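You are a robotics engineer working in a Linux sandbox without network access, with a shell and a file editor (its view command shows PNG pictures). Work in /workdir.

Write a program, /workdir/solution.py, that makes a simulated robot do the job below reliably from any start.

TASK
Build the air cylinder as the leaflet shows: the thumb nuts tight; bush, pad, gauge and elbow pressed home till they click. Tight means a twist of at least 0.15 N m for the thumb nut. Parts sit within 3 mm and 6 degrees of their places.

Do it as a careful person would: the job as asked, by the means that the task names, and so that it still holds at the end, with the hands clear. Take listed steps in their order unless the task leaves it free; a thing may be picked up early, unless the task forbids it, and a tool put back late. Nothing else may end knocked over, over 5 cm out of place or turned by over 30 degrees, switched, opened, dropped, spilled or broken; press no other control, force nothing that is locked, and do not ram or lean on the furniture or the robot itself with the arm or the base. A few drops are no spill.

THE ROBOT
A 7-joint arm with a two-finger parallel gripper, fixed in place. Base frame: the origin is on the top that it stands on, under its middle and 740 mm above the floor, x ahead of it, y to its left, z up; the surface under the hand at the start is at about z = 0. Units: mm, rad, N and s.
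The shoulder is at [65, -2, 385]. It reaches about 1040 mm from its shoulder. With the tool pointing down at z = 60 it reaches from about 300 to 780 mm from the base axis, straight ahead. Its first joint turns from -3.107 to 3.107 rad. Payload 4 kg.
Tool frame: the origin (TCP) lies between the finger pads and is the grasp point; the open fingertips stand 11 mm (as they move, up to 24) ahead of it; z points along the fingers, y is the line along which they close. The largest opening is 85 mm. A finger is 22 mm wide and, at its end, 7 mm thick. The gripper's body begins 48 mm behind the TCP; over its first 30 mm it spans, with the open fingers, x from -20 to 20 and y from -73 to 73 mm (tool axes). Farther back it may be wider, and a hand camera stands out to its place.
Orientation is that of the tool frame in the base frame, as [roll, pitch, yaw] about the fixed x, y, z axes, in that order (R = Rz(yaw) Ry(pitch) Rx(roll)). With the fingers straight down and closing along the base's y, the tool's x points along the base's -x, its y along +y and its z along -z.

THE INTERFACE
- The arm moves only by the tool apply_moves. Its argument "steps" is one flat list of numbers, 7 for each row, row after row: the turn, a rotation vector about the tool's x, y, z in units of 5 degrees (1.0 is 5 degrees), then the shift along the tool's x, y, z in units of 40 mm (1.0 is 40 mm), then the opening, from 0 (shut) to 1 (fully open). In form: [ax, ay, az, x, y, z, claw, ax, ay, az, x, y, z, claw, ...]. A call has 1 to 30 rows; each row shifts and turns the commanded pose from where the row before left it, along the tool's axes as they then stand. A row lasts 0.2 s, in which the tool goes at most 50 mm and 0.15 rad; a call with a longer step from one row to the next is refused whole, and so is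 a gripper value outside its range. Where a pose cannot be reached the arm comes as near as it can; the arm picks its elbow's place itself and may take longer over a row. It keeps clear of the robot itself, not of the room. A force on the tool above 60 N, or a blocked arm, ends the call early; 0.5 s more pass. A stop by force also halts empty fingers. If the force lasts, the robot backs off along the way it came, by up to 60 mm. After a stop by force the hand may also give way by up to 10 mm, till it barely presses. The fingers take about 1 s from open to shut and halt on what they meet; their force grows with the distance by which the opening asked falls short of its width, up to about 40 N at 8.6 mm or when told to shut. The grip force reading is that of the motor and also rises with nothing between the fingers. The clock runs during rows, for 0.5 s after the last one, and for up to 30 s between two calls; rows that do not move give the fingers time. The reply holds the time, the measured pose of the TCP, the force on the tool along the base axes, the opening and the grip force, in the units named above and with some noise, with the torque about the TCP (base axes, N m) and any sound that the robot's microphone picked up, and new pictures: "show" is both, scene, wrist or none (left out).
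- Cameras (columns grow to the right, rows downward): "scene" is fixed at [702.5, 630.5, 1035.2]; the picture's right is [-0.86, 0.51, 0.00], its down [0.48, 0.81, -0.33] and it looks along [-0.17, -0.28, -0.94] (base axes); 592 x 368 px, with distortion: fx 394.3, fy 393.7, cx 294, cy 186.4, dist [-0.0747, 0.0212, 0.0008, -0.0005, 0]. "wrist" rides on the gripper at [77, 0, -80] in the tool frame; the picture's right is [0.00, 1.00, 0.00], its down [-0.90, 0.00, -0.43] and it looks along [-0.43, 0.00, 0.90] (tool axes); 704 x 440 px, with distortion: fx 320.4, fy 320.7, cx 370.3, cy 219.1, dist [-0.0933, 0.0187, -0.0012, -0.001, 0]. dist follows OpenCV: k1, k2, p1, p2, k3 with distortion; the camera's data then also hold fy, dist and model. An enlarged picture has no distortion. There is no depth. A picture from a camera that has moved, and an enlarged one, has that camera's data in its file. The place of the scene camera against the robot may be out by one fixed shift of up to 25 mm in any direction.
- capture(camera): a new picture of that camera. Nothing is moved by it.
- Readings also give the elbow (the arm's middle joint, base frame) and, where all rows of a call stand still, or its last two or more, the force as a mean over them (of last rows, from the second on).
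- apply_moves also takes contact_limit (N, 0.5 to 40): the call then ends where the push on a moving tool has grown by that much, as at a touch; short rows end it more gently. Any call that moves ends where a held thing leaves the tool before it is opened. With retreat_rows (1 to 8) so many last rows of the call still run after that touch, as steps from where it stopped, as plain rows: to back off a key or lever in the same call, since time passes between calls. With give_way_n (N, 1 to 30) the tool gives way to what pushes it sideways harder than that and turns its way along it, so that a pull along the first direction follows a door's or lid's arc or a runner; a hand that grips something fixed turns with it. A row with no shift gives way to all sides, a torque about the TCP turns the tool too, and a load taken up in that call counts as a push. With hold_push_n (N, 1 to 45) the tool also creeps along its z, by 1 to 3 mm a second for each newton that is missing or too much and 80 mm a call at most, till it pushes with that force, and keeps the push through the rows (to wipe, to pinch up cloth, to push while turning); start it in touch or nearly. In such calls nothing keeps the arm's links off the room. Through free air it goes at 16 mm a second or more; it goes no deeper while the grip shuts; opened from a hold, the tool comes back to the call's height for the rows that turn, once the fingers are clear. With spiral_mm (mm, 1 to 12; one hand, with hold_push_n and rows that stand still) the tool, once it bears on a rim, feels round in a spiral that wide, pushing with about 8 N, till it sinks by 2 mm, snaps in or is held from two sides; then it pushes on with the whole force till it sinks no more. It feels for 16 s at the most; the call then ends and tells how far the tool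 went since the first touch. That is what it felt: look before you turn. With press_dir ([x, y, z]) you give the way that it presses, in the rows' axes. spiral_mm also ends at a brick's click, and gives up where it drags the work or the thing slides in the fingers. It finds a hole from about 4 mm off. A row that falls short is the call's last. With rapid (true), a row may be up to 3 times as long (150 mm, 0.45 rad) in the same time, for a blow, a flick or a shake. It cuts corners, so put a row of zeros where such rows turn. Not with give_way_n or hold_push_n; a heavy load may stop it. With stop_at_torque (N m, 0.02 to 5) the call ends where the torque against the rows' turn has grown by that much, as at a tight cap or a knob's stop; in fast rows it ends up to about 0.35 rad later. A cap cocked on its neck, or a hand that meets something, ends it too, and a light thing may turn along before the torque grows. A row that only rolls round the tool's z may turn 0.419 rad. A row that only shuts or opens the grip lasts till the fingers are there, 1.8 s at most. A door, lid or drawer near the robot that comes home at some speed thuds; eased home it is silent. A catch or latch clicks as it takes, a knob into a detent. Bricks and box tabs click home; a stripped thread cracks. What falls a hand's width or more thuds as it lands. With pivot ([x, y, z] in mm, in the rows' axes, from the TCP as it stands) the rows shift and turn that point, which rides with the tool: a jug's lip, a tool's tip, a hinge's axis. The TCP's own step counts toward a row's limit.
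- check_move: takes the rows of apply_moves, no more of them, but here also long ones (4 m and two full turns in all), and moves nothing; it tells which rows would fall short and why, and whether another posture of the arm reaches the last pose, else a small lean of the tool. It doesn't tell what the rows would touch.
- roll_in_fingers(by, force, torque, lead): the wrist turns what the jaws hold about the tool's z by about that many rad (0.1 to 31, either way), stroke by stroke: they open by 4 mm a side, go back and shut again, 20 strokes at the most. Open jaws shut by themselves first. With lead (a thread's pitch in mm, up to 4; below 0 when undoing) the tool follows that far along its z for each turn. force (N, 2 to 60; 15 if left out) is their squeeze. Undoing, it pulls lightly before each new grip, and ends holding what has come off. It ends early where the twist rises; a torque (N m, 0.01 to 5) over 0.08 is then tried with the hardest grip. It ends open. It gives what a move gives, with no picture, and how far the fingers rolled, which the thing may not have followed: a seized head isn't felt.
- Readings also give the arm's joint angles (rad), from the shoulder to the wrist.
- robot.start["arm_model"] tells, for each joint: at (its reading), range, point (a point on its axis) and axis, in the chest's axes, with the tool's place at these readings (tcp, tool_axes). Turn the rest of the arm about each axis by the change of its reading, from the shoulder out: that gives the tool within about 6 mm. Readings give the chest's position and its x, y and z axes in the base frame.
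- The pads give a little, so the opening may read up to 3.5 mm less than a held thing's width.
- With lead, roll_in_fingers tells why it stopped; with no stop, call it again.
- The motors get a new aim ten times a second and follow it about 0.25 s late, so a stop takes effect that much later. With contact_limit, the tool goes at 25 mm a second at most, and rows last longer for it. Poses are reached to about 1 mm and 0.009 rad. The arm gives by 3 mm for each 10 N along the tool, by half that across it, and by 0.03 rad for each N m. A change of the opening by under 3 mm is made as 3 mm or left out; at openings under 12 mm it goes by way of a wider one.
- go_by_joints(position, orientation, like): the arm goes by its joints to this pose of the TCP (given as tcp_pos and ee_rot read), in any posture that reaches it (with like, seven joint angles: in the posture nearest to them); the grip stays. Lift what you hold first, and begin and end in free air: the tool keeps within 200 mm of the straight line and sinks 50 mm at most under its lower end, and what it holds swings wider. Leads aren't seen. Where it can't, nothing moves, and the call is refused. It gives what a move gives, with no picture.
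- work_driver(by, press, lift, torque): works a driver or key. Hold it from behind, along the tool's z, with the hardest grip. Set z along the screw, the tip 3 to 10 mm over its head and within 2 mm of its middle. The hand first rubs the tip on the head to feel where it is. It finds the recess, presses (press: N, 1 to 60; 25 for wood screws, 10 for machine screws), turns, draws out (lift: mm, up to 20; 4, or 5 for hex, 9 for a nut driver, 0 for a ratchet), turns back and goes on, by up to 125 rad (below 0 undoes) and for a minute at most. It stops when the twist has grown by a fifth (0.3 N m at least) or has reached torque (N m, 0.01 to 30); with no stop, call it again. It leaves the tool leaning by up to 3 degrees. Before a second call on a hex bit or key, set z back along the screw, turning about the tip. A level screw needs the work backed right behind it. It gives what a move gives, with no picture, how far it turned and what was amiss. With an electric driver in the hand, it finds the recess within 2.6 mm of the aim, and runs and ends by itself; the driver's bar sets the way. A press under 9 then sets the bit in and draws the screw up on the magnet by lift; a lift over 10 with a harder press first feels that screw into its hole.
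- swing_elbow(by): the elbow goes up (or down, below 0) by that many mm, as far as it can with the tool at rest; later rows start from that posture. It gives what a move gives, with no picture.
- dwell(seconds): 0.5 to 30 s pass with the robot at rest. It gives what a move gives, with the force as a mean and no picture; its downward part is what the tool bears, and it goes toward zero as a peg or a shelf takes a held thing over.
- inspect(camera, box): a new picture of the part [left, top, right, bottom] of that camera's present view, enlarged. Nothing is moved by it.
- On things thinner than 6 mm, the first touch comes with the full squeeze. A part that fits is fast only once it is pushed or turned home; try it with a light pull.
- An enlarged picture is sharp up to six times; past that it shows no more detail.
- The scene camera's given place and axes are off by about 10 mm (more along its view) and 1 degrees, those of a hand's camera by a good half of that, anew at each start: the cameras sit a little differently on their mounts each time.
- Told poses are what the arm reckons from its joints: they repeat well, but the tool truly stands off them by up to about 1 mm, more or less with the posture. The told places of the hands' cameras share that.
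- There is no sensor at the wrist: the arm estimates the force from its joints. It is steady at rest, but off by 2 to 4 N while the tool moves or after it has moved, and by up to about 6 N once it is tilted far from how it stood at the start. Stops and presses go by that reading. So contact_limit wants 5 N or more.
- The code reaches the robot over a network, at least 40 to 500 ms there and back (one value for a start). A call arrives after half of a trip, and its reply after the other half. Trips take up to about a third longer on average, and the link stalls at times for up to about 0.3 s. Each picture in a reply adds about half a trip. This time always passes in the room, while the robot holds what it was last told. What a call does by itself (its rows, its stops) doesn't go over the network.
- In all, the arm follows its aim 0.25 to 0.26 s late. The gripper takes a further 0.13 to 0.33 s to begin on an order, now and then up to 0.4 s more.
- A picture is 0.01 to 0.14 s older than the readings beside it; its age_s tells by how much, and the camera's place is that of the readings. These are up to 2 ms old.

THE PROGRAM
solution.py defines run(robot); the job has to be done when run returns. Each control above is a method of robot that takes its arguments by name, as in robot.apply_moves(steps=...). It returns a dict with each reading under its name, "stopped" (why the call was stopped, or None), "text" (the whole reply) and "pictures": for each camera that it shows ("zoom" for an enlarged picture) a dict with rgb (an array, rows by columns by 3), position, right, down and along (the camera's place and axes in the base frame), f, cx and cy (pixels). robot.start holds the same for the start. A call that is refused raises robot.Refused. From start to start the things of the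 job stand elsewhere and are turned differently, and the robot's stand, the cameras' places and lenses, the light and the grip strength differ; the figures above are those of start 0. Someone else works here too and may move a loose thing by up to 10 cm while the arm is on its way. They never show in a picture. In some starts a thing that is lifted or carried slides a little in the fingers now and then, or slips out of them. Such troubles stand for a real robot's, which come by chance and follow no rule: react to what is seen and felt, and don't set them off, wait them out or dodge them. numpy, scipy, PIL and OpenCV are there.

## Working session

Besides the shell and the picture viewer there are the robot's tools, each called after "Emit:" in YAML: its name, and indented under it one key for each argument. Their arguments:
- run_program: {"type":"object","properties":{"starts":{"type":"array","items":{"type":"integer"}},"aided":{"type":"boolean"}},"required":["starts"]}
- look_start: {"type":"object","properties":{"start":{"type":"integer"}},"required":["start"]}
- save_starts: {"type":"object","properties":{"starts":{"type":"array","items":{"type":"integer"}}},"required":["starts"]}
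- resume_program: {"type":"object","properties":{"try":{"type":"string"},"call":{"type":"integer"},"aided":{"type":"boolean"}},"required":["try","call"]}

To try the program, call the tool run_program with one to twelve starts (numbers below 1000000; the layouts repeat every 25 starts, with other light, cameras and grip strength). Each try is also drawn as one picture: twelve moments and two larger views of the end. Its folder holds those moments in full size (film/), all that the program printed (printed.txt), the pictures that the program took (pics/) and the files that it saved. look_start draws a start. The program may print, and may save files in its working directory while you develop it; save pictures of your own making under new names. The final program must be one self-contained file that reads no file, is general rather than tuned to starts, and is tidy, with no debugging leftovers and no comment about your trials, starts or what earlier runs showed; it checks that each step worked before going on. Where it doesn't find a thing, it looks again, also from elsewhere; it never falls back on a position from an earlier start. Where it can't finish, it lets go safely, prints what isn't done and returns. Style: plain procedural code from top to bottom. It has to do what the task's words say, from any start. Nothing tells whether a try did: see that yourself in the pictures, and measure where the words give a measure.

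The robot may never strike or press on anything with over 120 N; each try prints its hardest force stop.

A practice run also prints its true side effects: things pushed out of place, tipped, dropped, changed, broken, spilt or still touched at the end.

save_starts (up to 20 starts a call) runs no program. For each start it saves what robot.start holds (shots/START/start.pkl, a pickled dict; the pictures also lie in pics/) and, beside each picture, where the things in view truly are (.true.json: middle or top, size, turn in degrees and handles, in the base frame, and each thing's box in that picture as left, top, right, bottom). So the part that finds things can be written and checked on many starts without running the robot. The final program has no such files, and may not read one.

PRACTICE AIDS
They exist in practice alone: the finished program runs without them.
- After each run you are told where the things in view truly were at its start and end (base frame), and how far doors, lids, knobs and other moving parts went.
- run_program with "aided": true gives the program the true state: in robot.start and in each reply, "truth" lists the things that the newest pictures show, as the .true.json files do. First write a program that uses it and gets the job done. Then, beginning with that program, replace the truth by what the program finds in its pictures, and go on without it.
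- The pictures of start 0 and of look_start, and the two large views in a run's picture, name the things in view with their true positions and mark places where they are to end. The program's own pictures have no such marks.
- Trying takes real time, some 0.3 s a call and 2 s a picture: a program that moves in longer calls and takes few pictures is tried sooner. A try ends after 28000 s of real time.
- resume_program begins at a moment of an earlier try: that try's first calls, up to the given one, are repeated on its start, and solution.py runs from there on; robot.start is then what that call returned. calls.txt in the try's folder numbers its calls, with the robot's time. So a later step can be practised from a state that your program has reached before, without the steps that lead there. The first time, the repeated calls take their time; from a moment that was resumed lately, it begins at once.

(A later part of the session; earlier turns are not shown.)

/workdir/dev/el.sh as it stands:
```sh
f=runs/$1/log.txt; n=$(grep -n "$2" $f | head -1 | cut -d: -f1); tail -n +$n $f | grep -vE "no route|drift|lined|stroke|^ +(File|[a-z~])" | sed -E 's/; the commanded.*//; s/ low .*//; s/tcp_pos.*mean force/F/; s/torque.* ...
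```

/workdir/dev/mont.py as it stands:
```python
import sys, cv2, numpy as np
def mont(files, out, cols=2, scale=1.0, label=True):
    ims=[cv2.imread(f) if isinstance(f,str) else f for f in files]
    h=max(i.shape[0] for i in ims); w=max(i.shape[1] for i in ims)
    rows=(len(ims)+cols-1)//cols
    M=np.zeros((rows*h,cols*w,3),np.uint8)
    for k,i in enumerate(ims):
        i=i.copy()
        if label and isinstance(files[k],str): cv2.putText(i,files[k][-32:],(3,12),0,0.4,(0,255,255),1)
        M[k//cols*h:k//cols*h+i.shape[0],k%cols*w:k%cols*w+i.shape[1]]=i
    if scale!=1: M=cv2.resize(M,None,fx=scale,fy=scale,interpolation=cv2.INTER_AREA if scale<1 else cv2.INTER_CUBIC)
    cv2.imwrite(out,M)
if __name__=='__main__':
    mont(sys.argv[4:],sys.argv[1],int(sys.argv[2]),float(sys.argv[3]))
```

Emit:
run_program:
  starts: [258,261,268,269,273,250,251,253,255,256,257,262]

```text
start 258: the program ran to its end; ended at 1957 s after 985 calls; force stops 0; side effects: none; picture: runs/039_start258/film.png
truly, at the start (base frame, mm): clear barrel middle [491.0, -213.0, 39.0], turned 97.0 degrees; piston middle [621.0, -58.0, 66.0], turned 145.0 degrees; stop tube middle [484.0, 111.0, 10.0], turned -59.0 degrees; bumper ring middle [348.0, -142.0, 14.0], turned 128.0 degrees; return spring middle [421.0, -12.0, 31.0], turned -89.0 degrees; front cap middle [460.0, -381.0, 17.0], turned 55.0 degrees; thumb nut middle [939.0, -227.0, 11.0], turned 177.0 degrees; thumb nut middle [562.0, -401.0, 11.0], turned 90.0 degrees; thumb nut middle [664.0, -556.0, 11.0], turned 21.0 degrees; thumb nut middle [690.0, -74.0, 11.0], turned 143.0 degrees; guide bush middle [378.0, 77.0, 22.0], turned -86.0 degrees; rod pad middle [761.0, -127.0, 10.0], turned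 -67.0 degrees; small gauge middle [674.0, -173.0, 17.0], turned 115.0 degrees; port elbow middle [576.0, -294.0, 9.0], turned 116.0 degrees; air cylinder leaflet middle [780.0, 44.0, 133.0], turned -45.0 degrees; piston board middle [348.0, -46.0, 14.0], turned -56.0 degrees
truly, at the end (base frame, mm): clear barrel middle [563.0, -172.0, 65.0], turned 52.0 degrees; piston middle [563.0, -172.0, 102.0], turned 146.0 degrees; front cap middle [563.0, -172.0, 111.0], turned 45.0 degrees; thumb nut middle [564.0, -216.0, 126.0], turned 174.0 degrees; thumb nut middle [607.0, -172.0, 126.0], turned 75.0 degrees; thumb nut middle [564.0, -128.0, 126.0], turned 165.0 degrees; thumb nut middle [520.0, -172.0, 126.0], turned -169.0 degrees; guide bush middle [563.0, -172.0, 125.0], turned -146.0 degrees; rod pad middle [563.0, -172.0, 168.0], turned -95.0 degrees; small gauge middle [510.0, -118.0, 37.0], turned -156.0 degrees; port elbow middle [614.0, -229.0, 39.0], turned -45.0 degrees; nut board middle [728.0, -322.0, 11.0], turned -45.0 degrees; air cylinder leaflet middle [780.0, 44.0, 133.0], turned -45.0 degrees; piston board middle [348.0, -46.0, 14.0], turned -56.0 degrees
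The air cylinder is built.

start 261: the program ran to its end; ended at 2077 s after 927 calls; force stops 0; side effects: none; picture: runs/039_start261/film.png
truly, at the start (base frame, mm): clear barrel middle [137.0, 543.0, 35.0], turned 41.0 degrees; piston middle [227.0, 147.0, 75.0], turned -45.0 degrees; stop tube middle [295.0, 441.0, 10.0], turned 65.0 degrees; bumper ring middle [197.0, 377.0, 10.0], turned -165.0 degrees; return spring middle [501.0, 316.0, 30.0], turned -11.0 degrees; front cap middle [563.0, 12.0, 17.0], turned -106.0 degrees; thumb nut middle [382.0, 120.0, 11.0], turned 180.0 degrees; thumb nut middle [673.0, 233.0, 20.0], turned -54.0 degrees; thumb nut middle [665.0, 277.0, 20.0], turned 165.0 degrees; thumb nut middle [451.0, 440.0, 11.0], turned 92.0 degrees; guide bush middle [495.0, 177.0, 13.0], turned -174.0 degrees; rod pad middle [506.0, 104.0, 10.0], turned 67.0 degrees; small gauge middle [394.0, 164.0, 17.0], turned -57.0 degrees; port elbow middle [774.0, 268.0, 9.0], turned 178.0 degrees; solenoid coil middle [-9.0, 379.0, 22.0], turned 0.0 degrees; solenoid coil middle [-9.0, 317.0, 22.0], turned 0.0 degrees
truly, at the end (base frame, mm): clear barrel middle [420.0, 277.0, 65.0], turned -123.0 degrees; piston middle [420.0, 278.0, 102.0], turned -122.0 degrees; front cap middle [420.0, 278.0, 111.0], turned -90.0 degrees; thumb nut middle [389.0, 246.0, 126.0], turned 48.0 degrees; thumb nut middle [389.0, 308.0, 126.0], turned -107.0 degrees; thumb nut middle [451.0, 246.0, 126.0], turned 95.0 degrees; thumb nut middle [451.0, 308.0, 126.0], turned 140.0 degrees; guide bush middle [420.0, 278.0, 125.0], turned -173.0 degrees; rod pad middle [420.0, 278.0, 168.0], turned 97.0 degrees; small gauge middle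 [344.0, 277.0, 37.0], turned 148.0 degrees; port elbow middle [496.0, 271.0, 39.0], turned 0.0 degrees; nut board middle [633.0, 299.0, 11.0], turned 2.0 degrees; air cylinder leaflet middle [411.0, 582.0, 133.0], turned 0.0 degrees; piston board middle [199.0, 249.0, 14.0], turned 5.0 degrees
The air cylinder is built.

start 268: the program ran to its end; ended at 2009 s after 998 calls; force stops 0; side effects: none; picture: runs/039_start268/film.png
truly, at the start (base frame, mm): clear barrel middle [375.0, 391.0, 40.0], turned -82.0 degrees; piston middle [306.0, 81.0, 66.0], turned 172.0 degrees; stop tube middle [570.0, 409.0, 10.0], turned 0.0 degrees; bumper ring middle [499.0, 284.0, 10.0], turned 22.0 degrees; return spring middle [547.0, 46.0, 22.0], turned 113.0 degrees; front cap middle [665.0, 351.0, 17.0], turned -24.0 degrees; thumb nut middle [751.0, 48.0, 11.0], turned 123.0 degrees; thumb nut middle [538.0, 109.0, 11.0], turned -18.0 degrees; thumb nut middle [699.0, 68.0, 11.0], turned 79.0 degrees; thumb nut middle [566.0, 341.0, 11.0], turned 21.0 degrees; guide bush middle [479.0, 358.0, 13.0], turned 111.0 degrees; rod pad middle [774.0, 275.0, 19.0], turned -99.0 degrees; small gauge middle [833.0, 56.0, 17.0], turned -64.0 degrees; port elbow middle [866.0, 397.0, 9.0], turned 22.0 degrees
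truly, at the end (base frame, mm): clear barrel middle [570.0, 227.0, 65.0], turned 83.0 degrees; piston middle [570.0, 227.0, 102.0], turned -176.0 degrees; front cap middle [570.0, 227.0, 111.0], turned 0.0 degrees; thumb nut middle [539.0, 258.0, 126.0], turned 96.0 degrees; thumb nut middle [601.0, 258.0, 126.0], turned -23.0 degrees; thumb nut middle [601.0, 196.0, 126.0], turned 47.0 degrees; thumb nut middle [539.0, 196.0, 126.0], turned -36.0 degrees; guide bush middle [570.0, 227.0, 125.0], turned 102.0 degrees; rod pad middle [570.0, 227.0, 168.0], turned -81.0 degrees; small gauge middle [494.0, 227.0, 37.0], turned -94.0 degrees; port elbow middle [646.0, 221.0, 39.0], turned -2.0 degrees; nut board middle [828.0, 258.0, 11.0], turned -4.0 degrees; air cylinder leaflet middle [553.0, 536.0, 133.0], turned 0.0 degrees; piston board middle [318.0, 250.0, 14.0], turned -1.0 degrees
Trying again: the pad slipped out of the fingers.
The air cylinder is built.

start 269: the program ran to its end; ended at 1892 s after 917 calls; force stops 0; side effects: none; picture: runs/039_start269/film.png
truly, at the start (base frame, mm): clear barrel middle [347.0, 91.0, 44.0], turned 86.0 degrees; piston middle [482.0, 306.0, 66.0], turned -65.0 degrees; stop tube middle [315.0, 478.0, 10.0], turned -147.0 degrees; bumper ring middle [583.0, 317.0, 5.0], turned 12.0 degrees; return spring middle [554.0, 61.0, 22.0], turned 95.0 degrees; front cap middle [697.0, 275.0, 26.0], turned -76.0 degrees; thumb nut middle [881.0, 66.0, 11.0], turned 79.0 degrees; thumb nut middle [564.0, 116.0, 11.0], turned -134.0 degrees; thumb nut middle [476.0, 101.0, 11.0], turned -173.0 degrees; thumb nut middle [821.0, 354.0, 20.0], turned -136.0 degrees; guide bush middle [656.0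, 182.0, 21.0], turned -129.0 degrees; rod pad middle [596.0, 371.0, 10.0], turned 131.0 degrees; small gauge middle [713.0, 105.0, 17.0], turned -70.0 degrees; port elbow middle [508.0, 198.0, 17.0], turned 33.0 degrees; piston board middle [319.0, 190.0, 14.0], turned 11.0 degrees; solenoid coil middle [141.0, 267.0, 22.0], turned 0.0 degrees
truly, at the end (base frame, mm): clear barrel middle [570.0, 227.0, 65.0], turned 71.0 degrees; piston middle [570.0, 226.0, 102.0], turned -64.0 degrees; front cap middle [570.0, 226.0, 111.0], turned -90.0 degrees; thumb nut middle [539.0, 258.0, 126.0], turned 38.0 degrees; thumb nut middle [539.0, 196.0, 126.0], turned -102.0 degrees; thumb nut middle [601.0, 258.0, 126.0], turned 167.0 degrees; thumb nut middle [601.0, 196.0, 126.0], turned 139.0 degrees; guide bush middle [570.0, 226.0, 125.0], turned -69.0 degrees; rod pad middle [570.0, 226.0, 168.0], turned -139.0 degrees; port elbow middle [646.0, 222.0, 39.0], turned 1.0 degrees; nut board middle [792.0, 237.0, 11.0], turned 0.0 degrees; air cylinder leaflet middle [570.0, 533.0, 133.0], turned 0.0 degrees; piston board middle [319.0, 190.0, 14.0], turned 11.0 degrees
The air cylinder is built.

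start 273: the program ran to its end; ended at 1848 s after 862 calls; force stops 0; side effects: none; picture: runs/039_start273/film.png
truly, at the start (base frame, mm): clear barrel middle [347.0, 98.0, 35.0], turned 125.0 degrees; piston middle [368.0, 410.0, 66.0], turned -37.0 degrees; stop tube middle [378.0, 305.0, 18.0], turned -43.0 degrees; bumper ring middle [449.0, 378.0, 5.0], turned 12.0 degrees; return spring middle [555.0, 358.0, 22.0], turned 79.0 degrees; front cap middle [716.0, 226.0, 27.0], turned -124.0 degrees; thumb nut middle [542.0, 424.0, 11.0], turned -30.0 degrees; thumb nut middle [436.0, 124.0, 11.0], turned -81.0 degrees; thumb nut middle [619.0, 457.0, 11.0], turned -65.0 degrees; thumb nut middle [529.0, 168.0, 11.0], turned -27.0 degrees; guide bush middle [558.0, 236.0, 21.0], turned 10.0 degrees; rod pad middle [783.0, 50.0, 10.0], turned -32.0 degrees; small gauge middle [810.0, 324.0, 17.0], turned 67.0 degrees; port elbow middle [807.0, 219.0, 9.0], turned -114.0 degrees; air cylinder leaflet middle [478.0, 588.0, 133.0], turned -1.0 degrees; piston board middle [248.0, 287.0, 14.0], turned 0.0 degrees
truly, at the end (base frame, mm): clear barrel middle [470.0, 276.0, 65.0], turned 111.0 degrees; piston middle [471.0, 276.0, 102.0], turned -25.0 degrees; front cap middle [471.0, 277.0, 111.0], turned -90.0 degrees; thumb nut middle [501.0, 246.0, 126.0], turned -42.0 degrees; thumb nut middle [501.0, 308.0, 126.0], turned -101.0 degrees; thumb nut middle [439.0, 308.0, 126.0], turned 57.0 degrees; thumb nut middle [439.0, 246.0, 126.0], turned -12.0 degrees; guide bush middle [471.0, 277.0, 125.0], turned 87.0 degrees; rod pad middle [471.0, 276.0, 168.0], turned -3.0 degrees; small gauge middle [394.0, 277.0, 37.0],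 turned 37.0 degrees; port elbow middle [546.0, 271.0, 39.0], turned -1.0 degrees; nut board middle [692.0, 287.0, 11.0], turned 0.0 degrees; air cylinder leaflet middle [478.0, 588.0, 133.0], turned -1.0 degrees; piston board middle [248.0, 287.0, 14.0], turned 0.0 degrees
The air cylinder is built.

start 250: the program ran to its end; ended at 2890 s after 1284 calls; force stops 0; side effects: none; picture: runs/039_start250/film.png
truly, at the start (base frame, mm): clear barrel middle [521.0, 133.0, 35.0], turned -90.0 degrees; piston middle [798.0, 55.0, 66.0], turned -43.0 degrees; stop tube middle [876.0, 296.0, 10.0], turned 59.0 degrees; bumper ring middle [557.0, 364.0, 5.0], turned 72.0 degrees; return spring middle [696.0, 105.0, 31.0], turned -17.0 degrees; front cap middle [450.0, 405.0, 17.0], turned -122.0 degrees; thumb nut middle [532.0, 498.0, 11.0], turned -58.0 degrees; thumb nut middle [584.0, 414.0, 11.0], turned 93.0 degrees; thumb nut middle [382.0, 203.0, 20.0], turned -153.0 degrees; thumb nut middle [447.0, 147.0, 11.0], turned -96.0 degrees; guide bush middle [454.0, 207.0, 13.0], turned 7.0 degrees; rod pad middle [272.0, 97.0, 10.0], turned 77.0 degrees; small gauge middle [243.0, 315.0, 26.0], turned -80.0 degrees; port elbow middle [367.0, 111.0, 9.0], turned -49.0 degrees; nut board middle [308.0, 263.0, 11.0], turned 180.0 degrees
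truly, at the end (base frame, mm): front cap middle [531.0, 272.0, 111.0], turned -180.0 degrees; thumb nut middle [561.0, 242.0, 126.0], turned -136.0 degrees; thumb nut middle [499.0, 242.0, 126.0], turned 45.0 degrees; thumb nut middle [499.0, 304.0, 126.0], turned -170.0 degrees; thumb nut middle [561.0, 304.0, 126.0], turned -132.0 degrees; guide bush middle [531.0, 272.0, 125.0], turned 81.0 degrees; rod pad middle [531.0, 273.0, 168.0], turned 60.0 degrees; small gauge middle [606.0, 273.0, 37.0], turned -156.0 degrees; port elbow middle [454.0, 278.0, 39.0], turned -175.0 degrees; nut board middle [308.0, 263.0, 11.0], turned -180.0 degrees; air cylinder leaflet middle [524.0, -42.0, 133.0], turned -180.0 degrees; piston board middle [733.0, 222.0, 14.0], turned 172.0 degrees
Trying again: the barrel slipped out of the fingers.
Trying again: the spring slipped out of the fingers.
Trying again: the nut slipped out of the fingers.
Trying again: the elbow slipped out of the fingers.
The air cylinder is built.

start 251: the program ran to its end; ended at 1951 s after 940 calls; force stops 0; side effects: none; picture: runs/039_start251/film.png
truly, at the start (base frame, mm): clear barrel middle [399.0, 201.0, 39.0], turned 48.0 degrees; piston middle [353.0, 388.0, 66.0], turned 167.0 degrees; stop tube middle [0.0, 441.0, 10.0], turned 167.0 degrees; bumper ring middle [291.0, 392.0, 5.0], turned 119.0 degrees; return spring middle [222.0, 97.0, 22.0], turned -86.0 degrees; front cap middle [742.0, 283.0, 17.0], turned 76.0 degrees; thumb nut middle [644.0, 83.0, 11.0], turned -16.0 degrees; thumb nut middle [410.0, 386.0, 11.0], turned 82.0 degrees; thumb nut middle [362.0, 56.0, 11.0], turned 21.0 degrees; thumb nut middle [626.0, 484.0, 11.0], turned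 -156.0 degrees; guide bush middle [280.0, 183.0, 13.0], turned 14.0 degrees; rod pad middle [543.0, 137.0, 10.0], turned 178.0 degrees; small gauge middle [565.0, 275.0, 26.0], turned 89.0 degrees; port elbow middle [491.0, 105.0, 19.0], turned -27.0 degrees; nut board middle [584.0, 304.0, 11.0], turned -3.0 degrees
truly, at the end (base frame, mm): clear barrel middle [370.0, 277.0, 65.0], turned 64.0 degrees; piston middle [370.0, 277.0, 102.0], turned 153.0 degrees; front cap middle [370.0, 277.0, 111.0], turned 0.0 degrees; thumb nut middle [339.0, 308.0, 126.0], turned 23.0 degrees; thumb nut middle [401.0, 308.0, 126.0], turned -163.0 degrees; thumb nut middle [339.0, 246.0, 126.0], turned 105.0 degrees; thumb nut middle [401.0, 246.0, 126.0], turned 57.0 degrees; guide bush middle [370.0, 277.0, 125.0], turned -76.0 degrees; rod pad middle [370.0, 277.0, 168.0], turned -151.0 degrees; port elbow middle [446.0, 271.0, 39.0], turned 1.0 degrees; nut board middle [584.0, 304.0, 11.0], turned -3.0 degrees; air cylinder leaflet middle [373.0, 594.0, 133.0], turned 0.0 degrees; piston board middle [148.0, 287.0, 14.0], turned 0.0 degrees
The air cylinder is built.

start 253: the program ran to its end; ended at 1954 s after 946 calls; force stops 0; side effects: none; picture: runs/039_start253/film.png
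truly, at the start (base frame, mm): clear barrel middle [322.0, -164.0, 44.0], turned 158.0 degrees; piston middle [503.0, 21.0, 66.0], turned -49.0 degrees; stop tube middle [686.0, -106.0, 10.0], turned -84.0 degrees; bumper ring middle [462.0, 193.0, 5.0], turned 177.0 degrees; return spring middle [672.0, -173.0, 22.0], turned 20.0 degrees; front cap middle [631.0, -364.0, 28.0], turned -37.0 degrees; thumb nut middle [473.0, -182.0, 11.0], turned -59.0 degrees; thumb nut middle [445.0, -289.0, 11.0], turned 126.0 degrees; thumb nut middle [585.0, -435.0, 11.0], turned -103.0 degrees; thumb nut middle [688.0, -296.0, 20.0], turned -164.0 degrees; guide bush middle [465.0, 5.0, 13.0], turned 84.0 degrees; rod pad middle [591.0, -513.0, 10.0], turned 68.0 degrees; small gauge middle [857.0, -358.0, 17.0], turned 142.0 degrees; port elbow middle [841.0, -226.0, 19.0], turned 131.0 degrees; solenoid coil middle [332.0, 204.0, 22.0], turned -45.0 degrees; solenoid coil middle [281.0, 255.0, 22.0], turned -45.0 degrees
truly, at the end (base frame, mm): clear barrel middle [563.0, -171.0, 65.0], turned 143.0 degrees; piston middle [563.0, -171.0, 102.0], turned -71.0 degrees; front cap middle [563.0, -171.0, 111.0], turned -45.0 degrees; thumb nut middle [520.0, -172.0, 126.0], turned -151.0 degrees; thumb nut middle [607.0, -172.0, 126.0], turned 113.0 degrees; thumb nut middle [564.0, -128.0, 126.0], turned -137.0 degrees; thumb nut middle [564.0, -216.0, 126.0], turned 151.0 degrees; guide bush middle [563.0, -171.0, 125.0], turned -91.0 degrees; rod pad middle [563.0, -171.0, 168.0], turned 98.0 degrees; small gauge middle [510.0, -118.0, 37.0], turned 81.0 degrees; port elbow middle [613.0, -229.0, 39.0], turned -45.0 degrees; nut board middle [727.0, -321.0, 11.0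], turned -45.0 degrees; air cylinder leaflet middle [753.0, 81.0, 133.0], turned -46.0 degrees; piston board middle [327.0, -75.0, 14.0], turned -59.0 degrees
The air cylinder is built.

start 255: the program ran to its end; ended at 2089 s after 1015 calls; force stops 0; side effects: none; picture: runs/039_start255/film.png
truly, at the start (base frame, mm): clear barrel middle [188.0, 376.0, 44.0], turned -22.0 degrees; piston middle [417.0, 135.0, 66.0], turned 33.0 degrees; stop tube middle [248.0, 417.0, 19.0], turned -7.0 degrees; bumper ring middle [450.0, 435.0, 5.0], turned -19.0 degrees; return spring middle [563.0, 131.0, 22.0], turned -15.0 degrees; front cap middle [668.0, 401.0, 26.0], turned 72.0 degrees; thumb nut middle [867.0, 190.0, 11.0], turned 51.0 degrees; thumb nut middle [466.0, 305.0, 19.0], turned 88.0 degrees; thumb nut middle [639.0, 297.0, 11.0], turned 87.0 degrees; thumb nut middle [822.0, 439.0, 11.0], turned -172.0 degrees; guide bush middle [177.0, 301.0, 13.0], turned 14.0 degrees; rod pad middle [692.0, 262.0, 19.0], turned 102.0 degrees; small gauge middle [548.0, 163.0, 17.0], turned 113.0 degrees; port elbow middle [510.0, 437.0, 19.0], turned 89.0 degrees; piston board middle [283.0, 324.0, 14.0], turned 8.0 degrees; air cylinder leaflet middle [492.0, 578.0, 133.0], turned -2.0 degrees
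truly, at the end (base frame, mm): clear barrel middle [520.0, 276.0, 65.0], turned -98.0 degrees; piston middle [521.0, 277.0, 102.0], turned 55.0 degrees; front cap middle [521.0, 277.0, 111.0], turned 90.0 degrees; thumb nut middle [489.0, 308.0, 126.0], turned -6.0 degrees; thumb nut middle [551.0, 308.0, 126.0], turned -127.0 degrees; thumb nut middle [489.0, 246.0, 126.0], turned 72.0 degrees; thumb nut middle [551.0, 246.0, 126.0], turned 152.0 degrees; guide bush middle [521.0, 277.0, 125.0], turned -149.0 degrees; rod pad middle [521.0, 277.0, 168.0], turned 115.0 degrees; small gauge middle [444.0, 277.0, 37.0], turned 14.0 degrees; port elbow middle [596.0, 271.0, 39.0], turned -2.0 degrees; nut board middle [742.0, 287.0, 11.0], turned 0.0 degrees; air cylinder leaflet middle [492.0, 578.0, 133.0], turned -2.0 degrees; piston board middle [283.0, 324.0, 14.0], turned 8.0 degrees
The air cylinder is built.

start 256: the program ran to its end; ended at 2227 s after 1041 calls; force stops 0; side effects: none; picture: runs/039_start256/film.png
truly, at the start (base frame, mm): clear barrel middle [586.0, 298.0, 35.0], turned 171.0 degrees; piston middle [633.0, 301.0, 59.0], turned 65.0 degrees; stop tube middle [564.0, 106.0, 10.0], turned 143.0 degrees; bumper ring middle [754.0, 35.0, 5.0], turned 134.0 degrees; return spring middle [598.0, 45.0, 22.0], turned 1.0 degrees; front cap middle [423.0, 248.0, 20.0], turned 85.0 degrees; thumb nut middle [466.0, 131.0, 19.0], turned -46.0 degrees; thumb nut middle [586.0, 233.0, 11.0], turned -95.0 degrees; thumb nut middle [314.0, -14.0, 11.0], turned 168.0 degrees; thumb nut middle [418.0, 109.0, 11.0], turned 130.0 degrees; guide bush middle [515.0, 15.0, 13.0], turned -63.0 degrees; rod pad middle [208.0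, -47.0, 10.0], turned 40.0 degrees; small gauge middle [304.0, 302.0, 17.0], turned -141.0 degrees; port elbow middle [207.0, 304.0, 19.0], turned 42.0 degrees; nut board middle [308.0, 163.0, 11.0], turned -180.0 degrees
truly, at the end (base frame, mm): front cap middle [530.0, 173.0, 111.0], turned 90.0 degrees; thumb nut middle [561.0, 204.0, 126.0], turned -121.0 degrees; thumb nut middle [499.0, 142.0, 126.0], turned -120.0 degrees; thumb nut middle [561.0, 142.0, 126.0], turned 148.0 degrees; thumb nut middle [499.0, 204.0, 126.0], turned -138.0 degrees; guide bush middle [530.0, 173.0, 125.0], turned 177.0 degrees; rod pad middle [530.0, 173.0, 168.0], turned 39.0 degrees; small gauge middle [606.0, 173.0, 37.0], turned 144.0 degrees; port elbow middle [454.0, 178.0, 39.0], turned 179.0 degrees; nut board middle [308.0, 163.0, 11.0], turned -180.0 degrees; air cylinder leaflet middle [567.0, -134.0, 133.0], turned -180.0 degrees; piston board middle [797.0, 209.0, 14.0], turned -174.0 degrees
Trying again: the piston slipped out of the fingers.
Trying again: the piston slipped out of the fingers.
The air cylinder is built.

start 257: the program ran to its end; ended at 1217 s after 517 calls; force stops 0; side effects: none; picture: runs/039_start257/film.png
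truly, at the start (base frame, mm): clear barrel middle [294.0, -180.0, 35.0], turned 52.0 degrees; piston middle [294.0, 290.0, 14.0], turned 26.0 degrees; stop tube middle [559.0, -38.0, 10.0], turned -143.0 degrees; bumper ring middle [357.0, -126.0, 5.0], turned 92.0 degrees; return spring middle [494.0, -230.0, 22.0], turned -143.0 degrees; front cap middle [376.0, -283.0, 17.0], turned 136.0 degrees; thumb nut middle [862.0, -174.0, 11.0], turned 15.0 degrees; thumb nut middle [421.0, -202.0, 11.0], turned -172.0 degrees; thumb nut middle [556.0, 55.0, 11.0], turned -12.0 degrees; thumb nut middle [628.0, -52.0, 11.0], turned -161.0 degrees; guide bush middle [482.0, 138.0, 13.0], turned -25.0 degrees; rod pad middle [765.0, -305.0, 10.0], turned -96.0 degrees; small gauge middle [698.0, -187.0, 26.0], turned -120.0 degrees; port elbow middle [545.0, -343.0, 9.0], turned 20.0 degrees; air cylinder leaflet middle [718.0, 107.0, 133.0], turned -46.0 degrees; nut board middle [657.0, -251.0, 11.0], turned -45.0 degrees
truly, at the end (base frame, mm): thumb nut middle [873.0, -308.0, 10.0], turned 115.0 degrees; guide bush middle [482.0, 138.0, 13.0], turned -25.0 degrees; rod pad middle [765.0, -305.0, 10.0], turned -96.0 degrees; small gauge middle [698.0, -187.0, 26.0], turned -120.0 degrees; port elbow middle [545.0, -343.0, 9.0], turned 20.0 degrees; nut board middle [657.0, -251.0, 11.0], turned -45.0 degrees; banded coaster middle [957.0, -592.0, 52.0], turned -45.0 degrees; coaster stand middle [957.0, -592.0, 8.0], turned -45.0 degrees; sample wax tin middle [1052.0, -511.0, 8.0], turned -35.0 degrees; cork feet pack middle [1126.0, -458.0, 8.0], turned -51.0 degrees; air cylinder leaflet middle [718.0, 107.0, 133.0], turned -46.0 degrees
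Trying again: the nut slipped out of the fingers.
Stopped: no nut was found within reach.
Not done: nut, bush, pad, gauge, elbow, tightening the thumb nuts.

start 262: the program ran to its end; ended at 2095 s after 953 calls; force stops 1, the hardest at 60 N; side effects: none; picture: runs/039_start262/film.png
truly, at the start (base frame, mm): clear barrel middle [285.0, 251.0, 44.0], turned 75.0 degrees; piston middle [469.0, 187.0, 66.0], turned -151.0 degrees; stop tube middle [176.0, 381.0, 19.0], turned -76.0 degrees; bumper ring middle [543.0, 434.0, 5.0], turned -35.0 degrees; return spring middle [239.0, 380.0, 31.0], turned 78.0 degrees; front cap middle [733.0, 73.0, 17.0], turned -75.0 degrees; thumb nut middle [564.0, 327.0, 19.0], turned 132.0 degrees; thumb nut middle [582.0, 120.0, 11.0], turned -174.0 degrees; thumb nut middle [642.0, 280.0, 11.0], turned 10.0 degrees; thumb nut middle [606.0, 401.0, 11.0], turned 152.0 degrees; guide bush middle [473.0, 385.0, 13.0], turned 172.0 degrees; rod pad middle [601.0, 231.0, 18.0], turned 131.0 degrees; small gauge middle [873.0, 284.0, 17.0], turned -57.0 degrees; port elbow middle [781.0, 295.0, 18.0], turned -154.0 degrees
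truly, at the end (base frame, mm): clear barrel middle [521.0, 277.0, 65.0], turned 33.0 degrees; piston middle [521.0, 277.0, 102.0], turned -149.0 degrees; front cap middle [521.0, 277.0, 111.0], turned -90.0 degrees; thumb nut middle [489.0, 246.0, 126.0], turned 73.0 degrees; thumb nut middle [489.0, 308.0, 126.0], turned 116.0 degrees; thumb nut middle [551.0, 308.0, 126.0], turned 11.0 degrees; thumb nut middle [551.0, 246.0, 126.0], turned 94.0 degrees; guide bush middle [521.0, 277.0, 125.0], turned -74.0 degrees; rod pad middle [521.0, 277.0, 168.0], turned -135.0 degrees; small gauge middle [444.0, 277.0, 37.0], turned -117.0 degrees; port elbow middle [596.0, 271.0, 39.0], turned 1.0 degrees; nut board middle [742.0, 287.0, 11.0], turned 0.0 degrees; air cylinder leaflet middle [512.0, 572.0, 133.0], turned 1.0 degrees; piston board middle [263.0, 285.0, 14.0], turned 13.0 degrees
Trying again: the cap slipped out of the fingers.
Trying again: the elbow slipped out of the fingers.
The air cylinder is built.
```

```bash
cd /workdir; sh dev/el.sh 039_start257 "TROUBLE" 60 170 | grep -v stock; grep -B8 -m1 TROUBLE runs/039_start257/log.txt | cut -c1-250; echo ----; grep -n -B6 -A6 "60 N\|force on" runs/039_start262/log.txt | cut -c1-260 | head -50
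```

```text
[403 950s] TROUBLE the nut slipped out of the fingers
[407 960s] locate nut 40.50 [-0.36]
[411 970s] locate nut 170 [0.83, 0.78, 0.78, 0.75]
[454 1065s] locate nut 40.50 [0.66, 0.59, 0.55, 0.54]
[458 1073s] locate nut 170 [0.99, 0.8, 0.78, 0.7]
[458 1073s] at 1.06 [ 873.9 -301.8 21. ] tilt 176.62
[462 1081s] locate nut 40.50 [1.01, 1.01, 0.84, 0.83]
[466 1090s] locate nut 40.50 [0.95, 0.88, 0.87, 0.73]
[466 1090s] at 1.05 [ 871.5 -296.7 29.6] tilt 170.67
[504 1184s] < go_by_joints None q [-0.5 0.4 -0.1 1.4 0. 1.3 -0. ] F [-1. 0.3 1.3] | 
[513 1208s] locate nut 40.50 [0.95, 0.89, 0.83, 0.82]
[517 1217s] locate nut 40.50 [0.94, 0.91, 0.84, 0.81]
[517 1217s] at 1.01 [ 875. -298.4 21. ] tilt 176.45
[517 1217s] Traceback (most recent call last):
LookupError: no nut was found within reach

[517 1217s] end real 1834.63 cpu 124.77
[383 913s] stroke 3.37 [ 493.7 -145.1  151.4] 21.20 [1.1 1.2 0.3] [ 0.2  0.8  0.9  1.8 -0.8  0.9 -1. ]
[390 924s] check nut 2 1.69 [-0.3 -0.7 -0.1] [-0.3  0.5 -0.9]
[394 931s] locate nut 40.50 [1.83, 1.79, 1.34]
[394 931s]   at 1.83 [ 862.8 -174.4    0. ] tilt 0.66 low -0.00 moved [-1.1 -0.2 -0.6]
[394 931s] plan seat 3.27 22.20 [30, 30] 2.25
[396 937s] pick nut agree 0.85 merit 0.71 shift [-0.1  0.2  0.2] open 36.20
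[399 942s] gripped 21.20 of 22.20 off [-0.3 -0.7 -0.1] 32.80
[402 947s]   < apply_moves stopped in row 6: the held thing left the tool; the commanded pose is now the measured one q [-0.2  1.3  0.4  0.8 -0.8  1.1 -1.5] F [0.4 0.1 0.2] | joints allow a turn about the tool's z of: [1.571, -5.061] stopped in row 6
[403 950s] TROUBLE the nut slipped out of the fingers
----
298-[780 1726s] gripped 27.20 of 28 off [-0.6  0.3  0.3] 34.80
299-[788 1741s] load bush 0.78 0.70 shift [-0.3 -0.4  1.7] turn [-0.1  1.3  0.1] w 27.20
300-[788 1741s] drift [-0.6 -0.  -0.6] 0.77
301-[791 1745s] lined [ 0.3  0.3 -0.2] F [-3.2 -1.7 -3.5]
302-[792 1749s] lowered to 113.22 of 112 off [ 1.8 -0.4] F [ 1.  -2.3  0.9]
303-[799 1768s] touch [-0.1 -0.1  0.7] [-1.9 -2.1 -2.3] room 7.35 slant 0.00
304:[800 1772s]   < apply_moves stopped in row 15: the force on the tool passed its limit at 60 N (the readings are from after the stop); the commanded pose is now the measured one q [ 0.7  0.8  0.2  1.5 -0.2  0.9 -0.4] F [-1.  -2.1 -2. ] | mean force: [-12.25
305:[800 1772s] pressed [ 1.3  1.4 -0.4] tcp_pos: [521.8, 279.1, 161.7] mean force: [-12.25, -6.98, 35.67] torque: [0.02, 0.01, -0.14] grip_width: 15.2 finger_force: 0.0 heard: snap stops so far: 1, the hardest at 60 N stopped in row 15: the force on the tool 
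306-[806 1781s] check bush 2 1.12 [ 1.5 -0.1  0.2] [-1.4 -0.8 -2. ]
307-[810 1790s] locate pad 40.00 [1.61, 1.58, 1.16, 1.04]
308-[810 1790s]   at 1.64 [600.8 232.2   9. ] tilt 0.23 low 9.00 moved [ 0.8 -0.7  4.2]
309-[810 1790s] plan seat 1.71 32 [15, 15] 14.22
310-[812 1798s] pick pad agree 0.61 merit 0.64 shift [ 0.6  0.1 -0.6] open 46
311-[815 1804s] gripped 31.20 of 32 off [-0.3 -0.2  0.2] 34.70
312-[821 1815s] load pad 0.73 0.74 shift [-1.6 -0.5  1.8] turn [-0.2 -0.2  0.1] w 31.20
313-[821 1815s] drift [0.1 0.2 0.1] 0.61
314-[824 1819s] lined [-0.   0.  -0.6] F [-0.9 -0.2 -1.9]
315-[825 1821s] lowered to 163.42 of 158 off [ 0.1 -0.2] F [-1.1 -0.6 -1.1]
316-[833 1833s] touch [ 1.8  0.8 -3.9] [-0.4 -1.  -0.6] room 18.04 slant 0.00
317:[834 1837s] pressed [ 2.5  1.4 -5.3] tcp_pos: [522.2, 279.5, 202.3] mean force: [-7.93, -6.88, 35.39] torque: [-0.01, 0.36, -0.07] grip_width: 0.0 finger_force: 24.2 heard: snap stops so far: 1, the hardest at 60 N
318-[840 1846s] check pad 2 1.63 [ 0.9 -0.   0.2] [-0.5  0.6 -1.1]
319-[844 1854s] locate gauge 47.10 [1.92, 1.71]
320-[844 1854s]   at 1.92 [872.5 286.1   0. ] tilt 0.13 low -0.00 moved [-0.   0.6  3.7]
321-[844 1854s] plan seat 2.13 36 [30, 30] 102.46
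322-[846 1861s] pick gauge agree 0.81 merit 0.68 shift [ 0.9 -0.4 -0.5] open 50
323-[849 1866s] gripped 35.20 of 36 off [-0.5 -0.1  0.4] 35.10
324-[857 1890s] load gauge 0.70 0.63 shift [-0.7 -0.4 -0.8] turn [ 0.1 -0.  -0.1] w 35.20
325-[857 1890s] drift [ 0.6  0.  -0.8] 0.62
326-[860 1894s] lined [-0.3 -0.8 -0.6] F [-1.5 -0.7 -2.6]
327-[861 1896s] lowered to 21.43 of 20 off [ 0.8 -0.3] F [-1.  -1.6 -1.6]
328-[869 1910s] touch [ 0.9 -0.2  0.9] [-0.9 -2.5 -2.1] room 11.18 slant -0.15
329:[870 1914s] pressed [ 1.2 -0.5 -0.7] tcp_pos: [451.2, 277.8, 79.4] mean force: [-7.9, -8.6, 36.59] torque: [-0.14, 0.36, -0.1] grip_width: 0.0 finger_force: 24.7 heard: snap stops so far: 1, the hardest at 60 N
330-[876 1925s] check gauge 2 1.76 [ 0.4 -0.1  1. ] [ 0.2 -0.3 -0.1]
331-[880 1932s] locate elbow 48.50 [1.48, 1.48, 1.06, 1.05]
332-[880 1932s]   at 1.48 [799.4 294.4  20.6] tilt 94.63 low 9.98 moved [ 1.1 -0.9  1.3]
333-[880 1932s] plan bench 3.16 27.20 [20, 19] -154.74
334-[882 1950s] pick elbow agree 0.83 merit 0.62 shift [ 0.4 -0.  -0.3] open 41.20
335-[885 1956s] gripped 27.20 of 27.20 off [ 0.5 -0.2 -0.4] 34.60
336:[888 1961s]   < apply_moves stopped in row 9: the held thing left the tool; the commanded pose is now the measured one q [ 0.4  1.1  0.2  1.1 -0.2  0.7 -0.1] F [-1.3 -1.  -3.4] | joints allow a turn about the tool's z of: [3.316, -3.84] stops so far: 1, th
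337-[889 1965s] TROUBLE the elbow slipped out of the fingers
338-[893 1974s] locate elbow 48.50 [-0.9]
339-[898 1984s] locate elbow 170 [1.29, 1.09, 0.92, 0.79]
340-[898 1984s]   at 1.29 [626.5 222.6   5.2] tilt 71.19 low 0.73 moved [-89.2  -9.   11.1]
341-[902 1995s] locate elbow 48.50 [1.56, 1.56, 1.17, 0.8]
342-[902 1995s]   at 1.56 [626.5 221.9   5.1] tilt 71.31 low 0.70 moved [-0.2 -0.9 -0.1]
--
352-[925 2040s] plan front None None [] -30.66
353-[931 2054s] swivelled 4 None [-0.1 -0.   0.6] [ 0.  -0.6 -1.2]
354-[937 2064s] locate elbow 48.50 [1.55]
355-[937 2064s]   at 1.55 [595.3 277.8  21.6] tilt 0.49 low 21.64 moved [-0.9 -0.5 -0.8]
```

```bash
cd /workdir && sh dev/el.sh 039_start256 "room piston" 50 200; echo ----; tail -40 runs/039_start250/log.txt | cut -c1-220
```

```text
[52 116s] room piston True
[56 155s] locate piston 95.50 [1.39, 1.33]
[56 155s] at 1.39 [681.5 303. 14.7] tilt 47.28
[58 164s] pick piston agree 0.65 merit 0.75 shift [-0.6 0.4 -0. ] open 26
[61 169s] gripped 12 of 12 off [ 0.2 -0.2 -0.9] 40.70
[66 181s] load piston 0.65 0.65 shift [-1.4 -0. 1. ] turn [-0.2 0.7 0.1] w 12
[72 189s] room gauge False
[72 189s] room ring False
[72 189s] room nut False
[72 189s] room elbow False
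[72 189s] room pad False
[76 196s] locate barrel 65 [1.18, 1.17]
[76 196s] at 1.18 [586.5 298.4 0. ] tilt 179.77
[76 196s] plan seat 1.03 54 [0, 0] -178.75
[78 202s] pick barrel agree 0.70 merit 0.31 shift [-0.6 0.3 -0.4] open 68
[81 207s] gripped 53.60 of 54 off [ 0.2 -0.1 -0.9] 39.40
[85 214s] load barrel 0.74 0.73 shift [-1.7 -0.1 -0. ] turn [-0.3 -0.4 -0. ] w 53.60
[89 219s] load barrel 0.74 0.67 shift [ 0.3 0. -0.3] turn [ 0. 0. -0.] w 53.60
[93 225s] lowered to 30.74 of 30 off [-0.3 0.1] F [-3.5 -1. 6. ]
[100 235s] check barrel 2 1.37 [-0.3 0. 0.1] [ 0.1 -0.1 -4.8]
[104 243s] locate piston 95.50 [1.54, 1.35]
[104 243s] at 1.58 [385.5 402.4 0. ] tilt 0.25
[104 243s] plan seat 1.25 12 [0, 0] 57.42
[106 247s] pick piston agree 0.63 merit 0.81 shift [-0.5 0.2 -0.2] open 26
[109 252s] gripped 12 of 12 off [ 0.3 -0.5 0. ] 40.50
[112 257s] < apply_moves stopped in row 6: the held thing left the tool
[113 261s] TROUBLE the piston slipped out of the fingers
[117 268s] locate piston 95.50 [1.2, -0.3]
[117 268s] at 1.20 [468.4 361.7 24.3] tilt 100.15
[121 275s] locate piston 95.50 [1.5, 1.45]
[121 275s] at 1.50 [467.7 361.8 24.3] tilt 98.98
[121 275s] plan bench 1.01 12 [9, 8] 144.27
[123 279s] pick piston agree 0.70 merit 0.51 shift [-0.3 0.2 -0.3] open 26
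[126 284s] gripped 12 of 12 off [0.3 1. 0. ] 41
[130 291s] load piston 0.59 0.69 shift [ 3.3 -1.1 7.4] turn [-1.1 -9.9 0.9] w 12
[141 307s] locate piston 95.50 [1.3, 0.9]
[141 307s] at 1.30 [385.5 407.5 24.4] tilt 99.22
[141 307s] plan bench 2.88 12 [39, 60] -85.37
[143 314s] pick piston agree 0.67 merit 0.46 shift [ 0.4 -0.3 -0.4] open 26
[146 319s] gripped 12 of 12 off [0.1 0.2 0.3] 40.60
[151 331s] load piston 0.63 0.76 shift [-1.4 -0. 1.7] turn [ 0.9 1.1 -0.4] w 12
[163 352s] locate piston 95.50 [1.58, 1.56]
[163 352s] at 1.59 [388.8 405.6 0. ] tilt 0.19
[163 352s] plan seat 1.25 12 [0, 0] 126.88
[165 356s] pick piston agree 0.62 merit 0.78 shift [-0.3 0.3 -0.2] open 26
[168 361s] gripped 12 of 12 off [-0.8 0.2 0.5] 41
[171 366s] < apply_moves stopped in row 7: the held thing left the tool
[172 370s] TROUBLE the piston slipped out of the fingers
[176 378s] locate piston 95.50 [1.57, -0.31]
[176 378s] at 1.64 [431.7 358.7 0. ] tilt 0.19
----
[1174 2668s] gripped 36.90 of 37.00 off [-0.2 -0.5 -0.5] 40.20
[1178 2676s] load elbow 0.89 0.88 shift [ 0.6 -0.4 -0.5] turn [-0.6 -5.4 -0.1] w 36.90
[1189 2692s] locate elbow 48.50 [1.43, 1.42, 0.72, 0.6]
[1189 2692s]   at 1.43 [285.9 491.5  10.6] tilt 94.08 low 0.31 moved [0.4 0.4 0.3]
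[1189 2692s] plan port 6.48 27.20 [34, 60] 103.96
[1191 2698s] pick elbow agree 0.89 merit 0.59 shift [-0.2  0.5 -0.1] open 41.20
[1194 2704s] gripped 27.30 of 27.20 off [-0.3 -0.2  0.4] 40.60
[1201 2717s] load elbow 0.88 0.89 shift [-1.  -0.7  0.2] turn [ 0.   0.9 -0. ] w 27.30
[1201 2717s] drift [-0.3 -0.3  0.5] 0.49
[1202 2719s] lined [ 0.1 -0.5 -0. ] F [-1.8  0.9  0.2]
[1203 2720s] lowered to 21.52 of 20 off [-0.4 -0.3] F [ 0.  -0.7  3.1]
[1210 2732s] locate elbow 48.50 [1.65]
[1210 2732s]   at 1.65 [455.2 272.4  21.3] tilt 0.69 low 21.26 moved [ 0.9 -0.3 -0.5]
[1210 2732s] plan front None None [] 107.43
[1216 2750s] swivelled 9 None [ 0.3 -0.4  0. ] [-2.   1.1 -0.1]
[1222 2762s] locate elbow 48.50 [1.66]
[1222 2762s]   at 1.66 [454.7 272.5  21.1] tilt 1.51 low 21.15 moved [-0.3 -0.   0. ]
[1222 2762s] plan seat 3.08 27.20 [0, 0] -3.77
[1224 2771s] pick elbow agree 0.86 merit 0.64 shift [ 0.2  0.4 -0. ] open 41.20
[1227 2776s] gripped 26.70 of 27.20 off [ 0.3  0.4 -0. ] 40.70
[1234 2785s] load elbow 0.80 0.80 shift [-1.1 -0.8  2.2] turn [-0.3  1.1  0.1] w 26.70
[1234 2785s] drift [-0.6 -0.5  0.2] 0.49
[1237 2789s] lined [ 0.3  0.6 -0.5] F [ 0.4 -1.8  0.5]
[1238 2791s] lowered to 27.11 of 20 off [1.1 0.6] F [ 0.3 -3.3  1.3]
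[1245 2804s] check elbow 2 1.63 [-0.3  1.2 -1.5] [0.5 0.6 8. ]
[1249 2812s] locate elbow 48.50 [1.22, 0.15]
[1253 2822s] locate elbow 48.50 [1.13, 0.36]
[1253 2822s]   at 1.13 [455.1 272.1  25. ] tilt 2.79 low 24.98 moved [-0.3 -1.2 -1.7]
[1253 2822s] plan seat 3.48 27.20 [0, 0] 5.33
[1255 2831s] pick elbow agree 0.63 merit 0.60 shift [-1.4  0.1 -0.6] open 41.20
[1258 2837s] gripped 27.30 of 27.20 off [-0.4  0.1 -0.9] 41.00
[1263 2842s] load elbow 0.70 0.69 shift [-1.5 -0.5  4. ] turn [-0.6 -0.5  0.2] w 27.30
[1263 2842s] drift [-0.9 -0.5  0.5] 0.52
[1264 2844s] lined [ 0.3  0.1 -0.3] F [0.  0.2 0.9]
[1265 2846s] lowered to 20.00 of 20 off [ 1.1 -0.3] F [3.6 1.5 2.7]
[1272 2859s] check elbow 2 1.53 [ 0.2  1.3 -1.7] [0.5 0.8 3.4]
[1277 2873s] touch [0.1 0.2 1. ] [-0.2 -0.4  2.4] room 4.06 slant 0.00
[1278 2877s] pressed [ 0.9  0.7 -0.1] tcp_pos: [455.9, 273.0, 81.2] mean force: [-8.59, -6.19, 37.15] torque: [-0.18, 0.24, -0.04] grip_width: 0.0 finger_force: 30.6 heard: snap
[1284 2889s] check elbow 2 1.65 [-0.2  1.2  0.2] [0.4 0.4 4.9]
[1284 2889s] end real 3913.00 cpu 539.47
```

```bash
cd /workdir && python3 dev/pics.py 039_start257 405 517 >/dev/null; cat dev/pics.py; ls runs/039_start257/*.pkl | tail -20; python3 - <<'E'
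import cv2,glob,numpy as np
fs=sorted(glob.glob('/workdir/runs/039_start257/pics/*.png'))
print(len(fs),fs[-3:])
ims=[cv2.resize(cv2.imread(f),(440,275)) for f in fs[-4:]]
cv2.imwrite('/tmp/p.png',np.vstack([np.hstack(ims[:2]),np.hstack(ims[2:])]))
E
```

```text
import sys,glob
sys.path.insert(0,'/workdir/dev')
from mont import mont
import cv2
run='/workdir/runs/'+sys.argv[1]; a,b=int(sys.argv[2]),int(sys.argv[3])
calls=[int(l.split()[0]) for l in open(run+'/calls.txt') if 'inspect' in l]
pics=sorted(glob.glob(run+'/pics/*zoom.png'),key=lambda f:int(f.split('/')[-1].split('_')[0]))
print(len(calls),len(pics))
ims=[]
for c,p in zip(calls,pics):
    if a<=c<=b:
        im=cv2.resize(cv2.imread(p),(440,275),interpolation=cv2.INTER_AREA); cv2.putText(im,str(c),(4,18),0,0.6,(0,255,255),2); ims.append(im)
mont(ims,'/tmp/p.png',3)
runs/039_start257/locate126.pkl
runs/039_start257/locate152.pkl
runs/039_start257/locate180.pkl
runs/039_start257/locate206.pkl
runs/039_start257/locate232.pkl
runs/039_start257/locate260.pkl
runs/039_start257/locate302.pkl
runs/039_start257/locate346.pkl
runs/039_start257/locate394.pkl
runs/039_start257/locate407.pkl
runs/039_start257/locate411.pkl
runs/039_start257/locate454.pkl
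runs/039_start257/locate458.pkl
runs/039_start257/locate462.pkl
runs/039_start257/locate466.pkl
runs/039_start257/locate513.pkl
runs/039_start257/locate517.pkl
runs/039_start257/locate56.pkl
runs/039_start257/locate83.pkl
runs/039_start257/survey.pkl
143 ['/workdir/runs/039_start257/pics/565_zoom.png', '/workdir/runs/039_start257/pics/567_zoom.png', '/workdir/runs/039_start257/pics/569_zoom.png']
```

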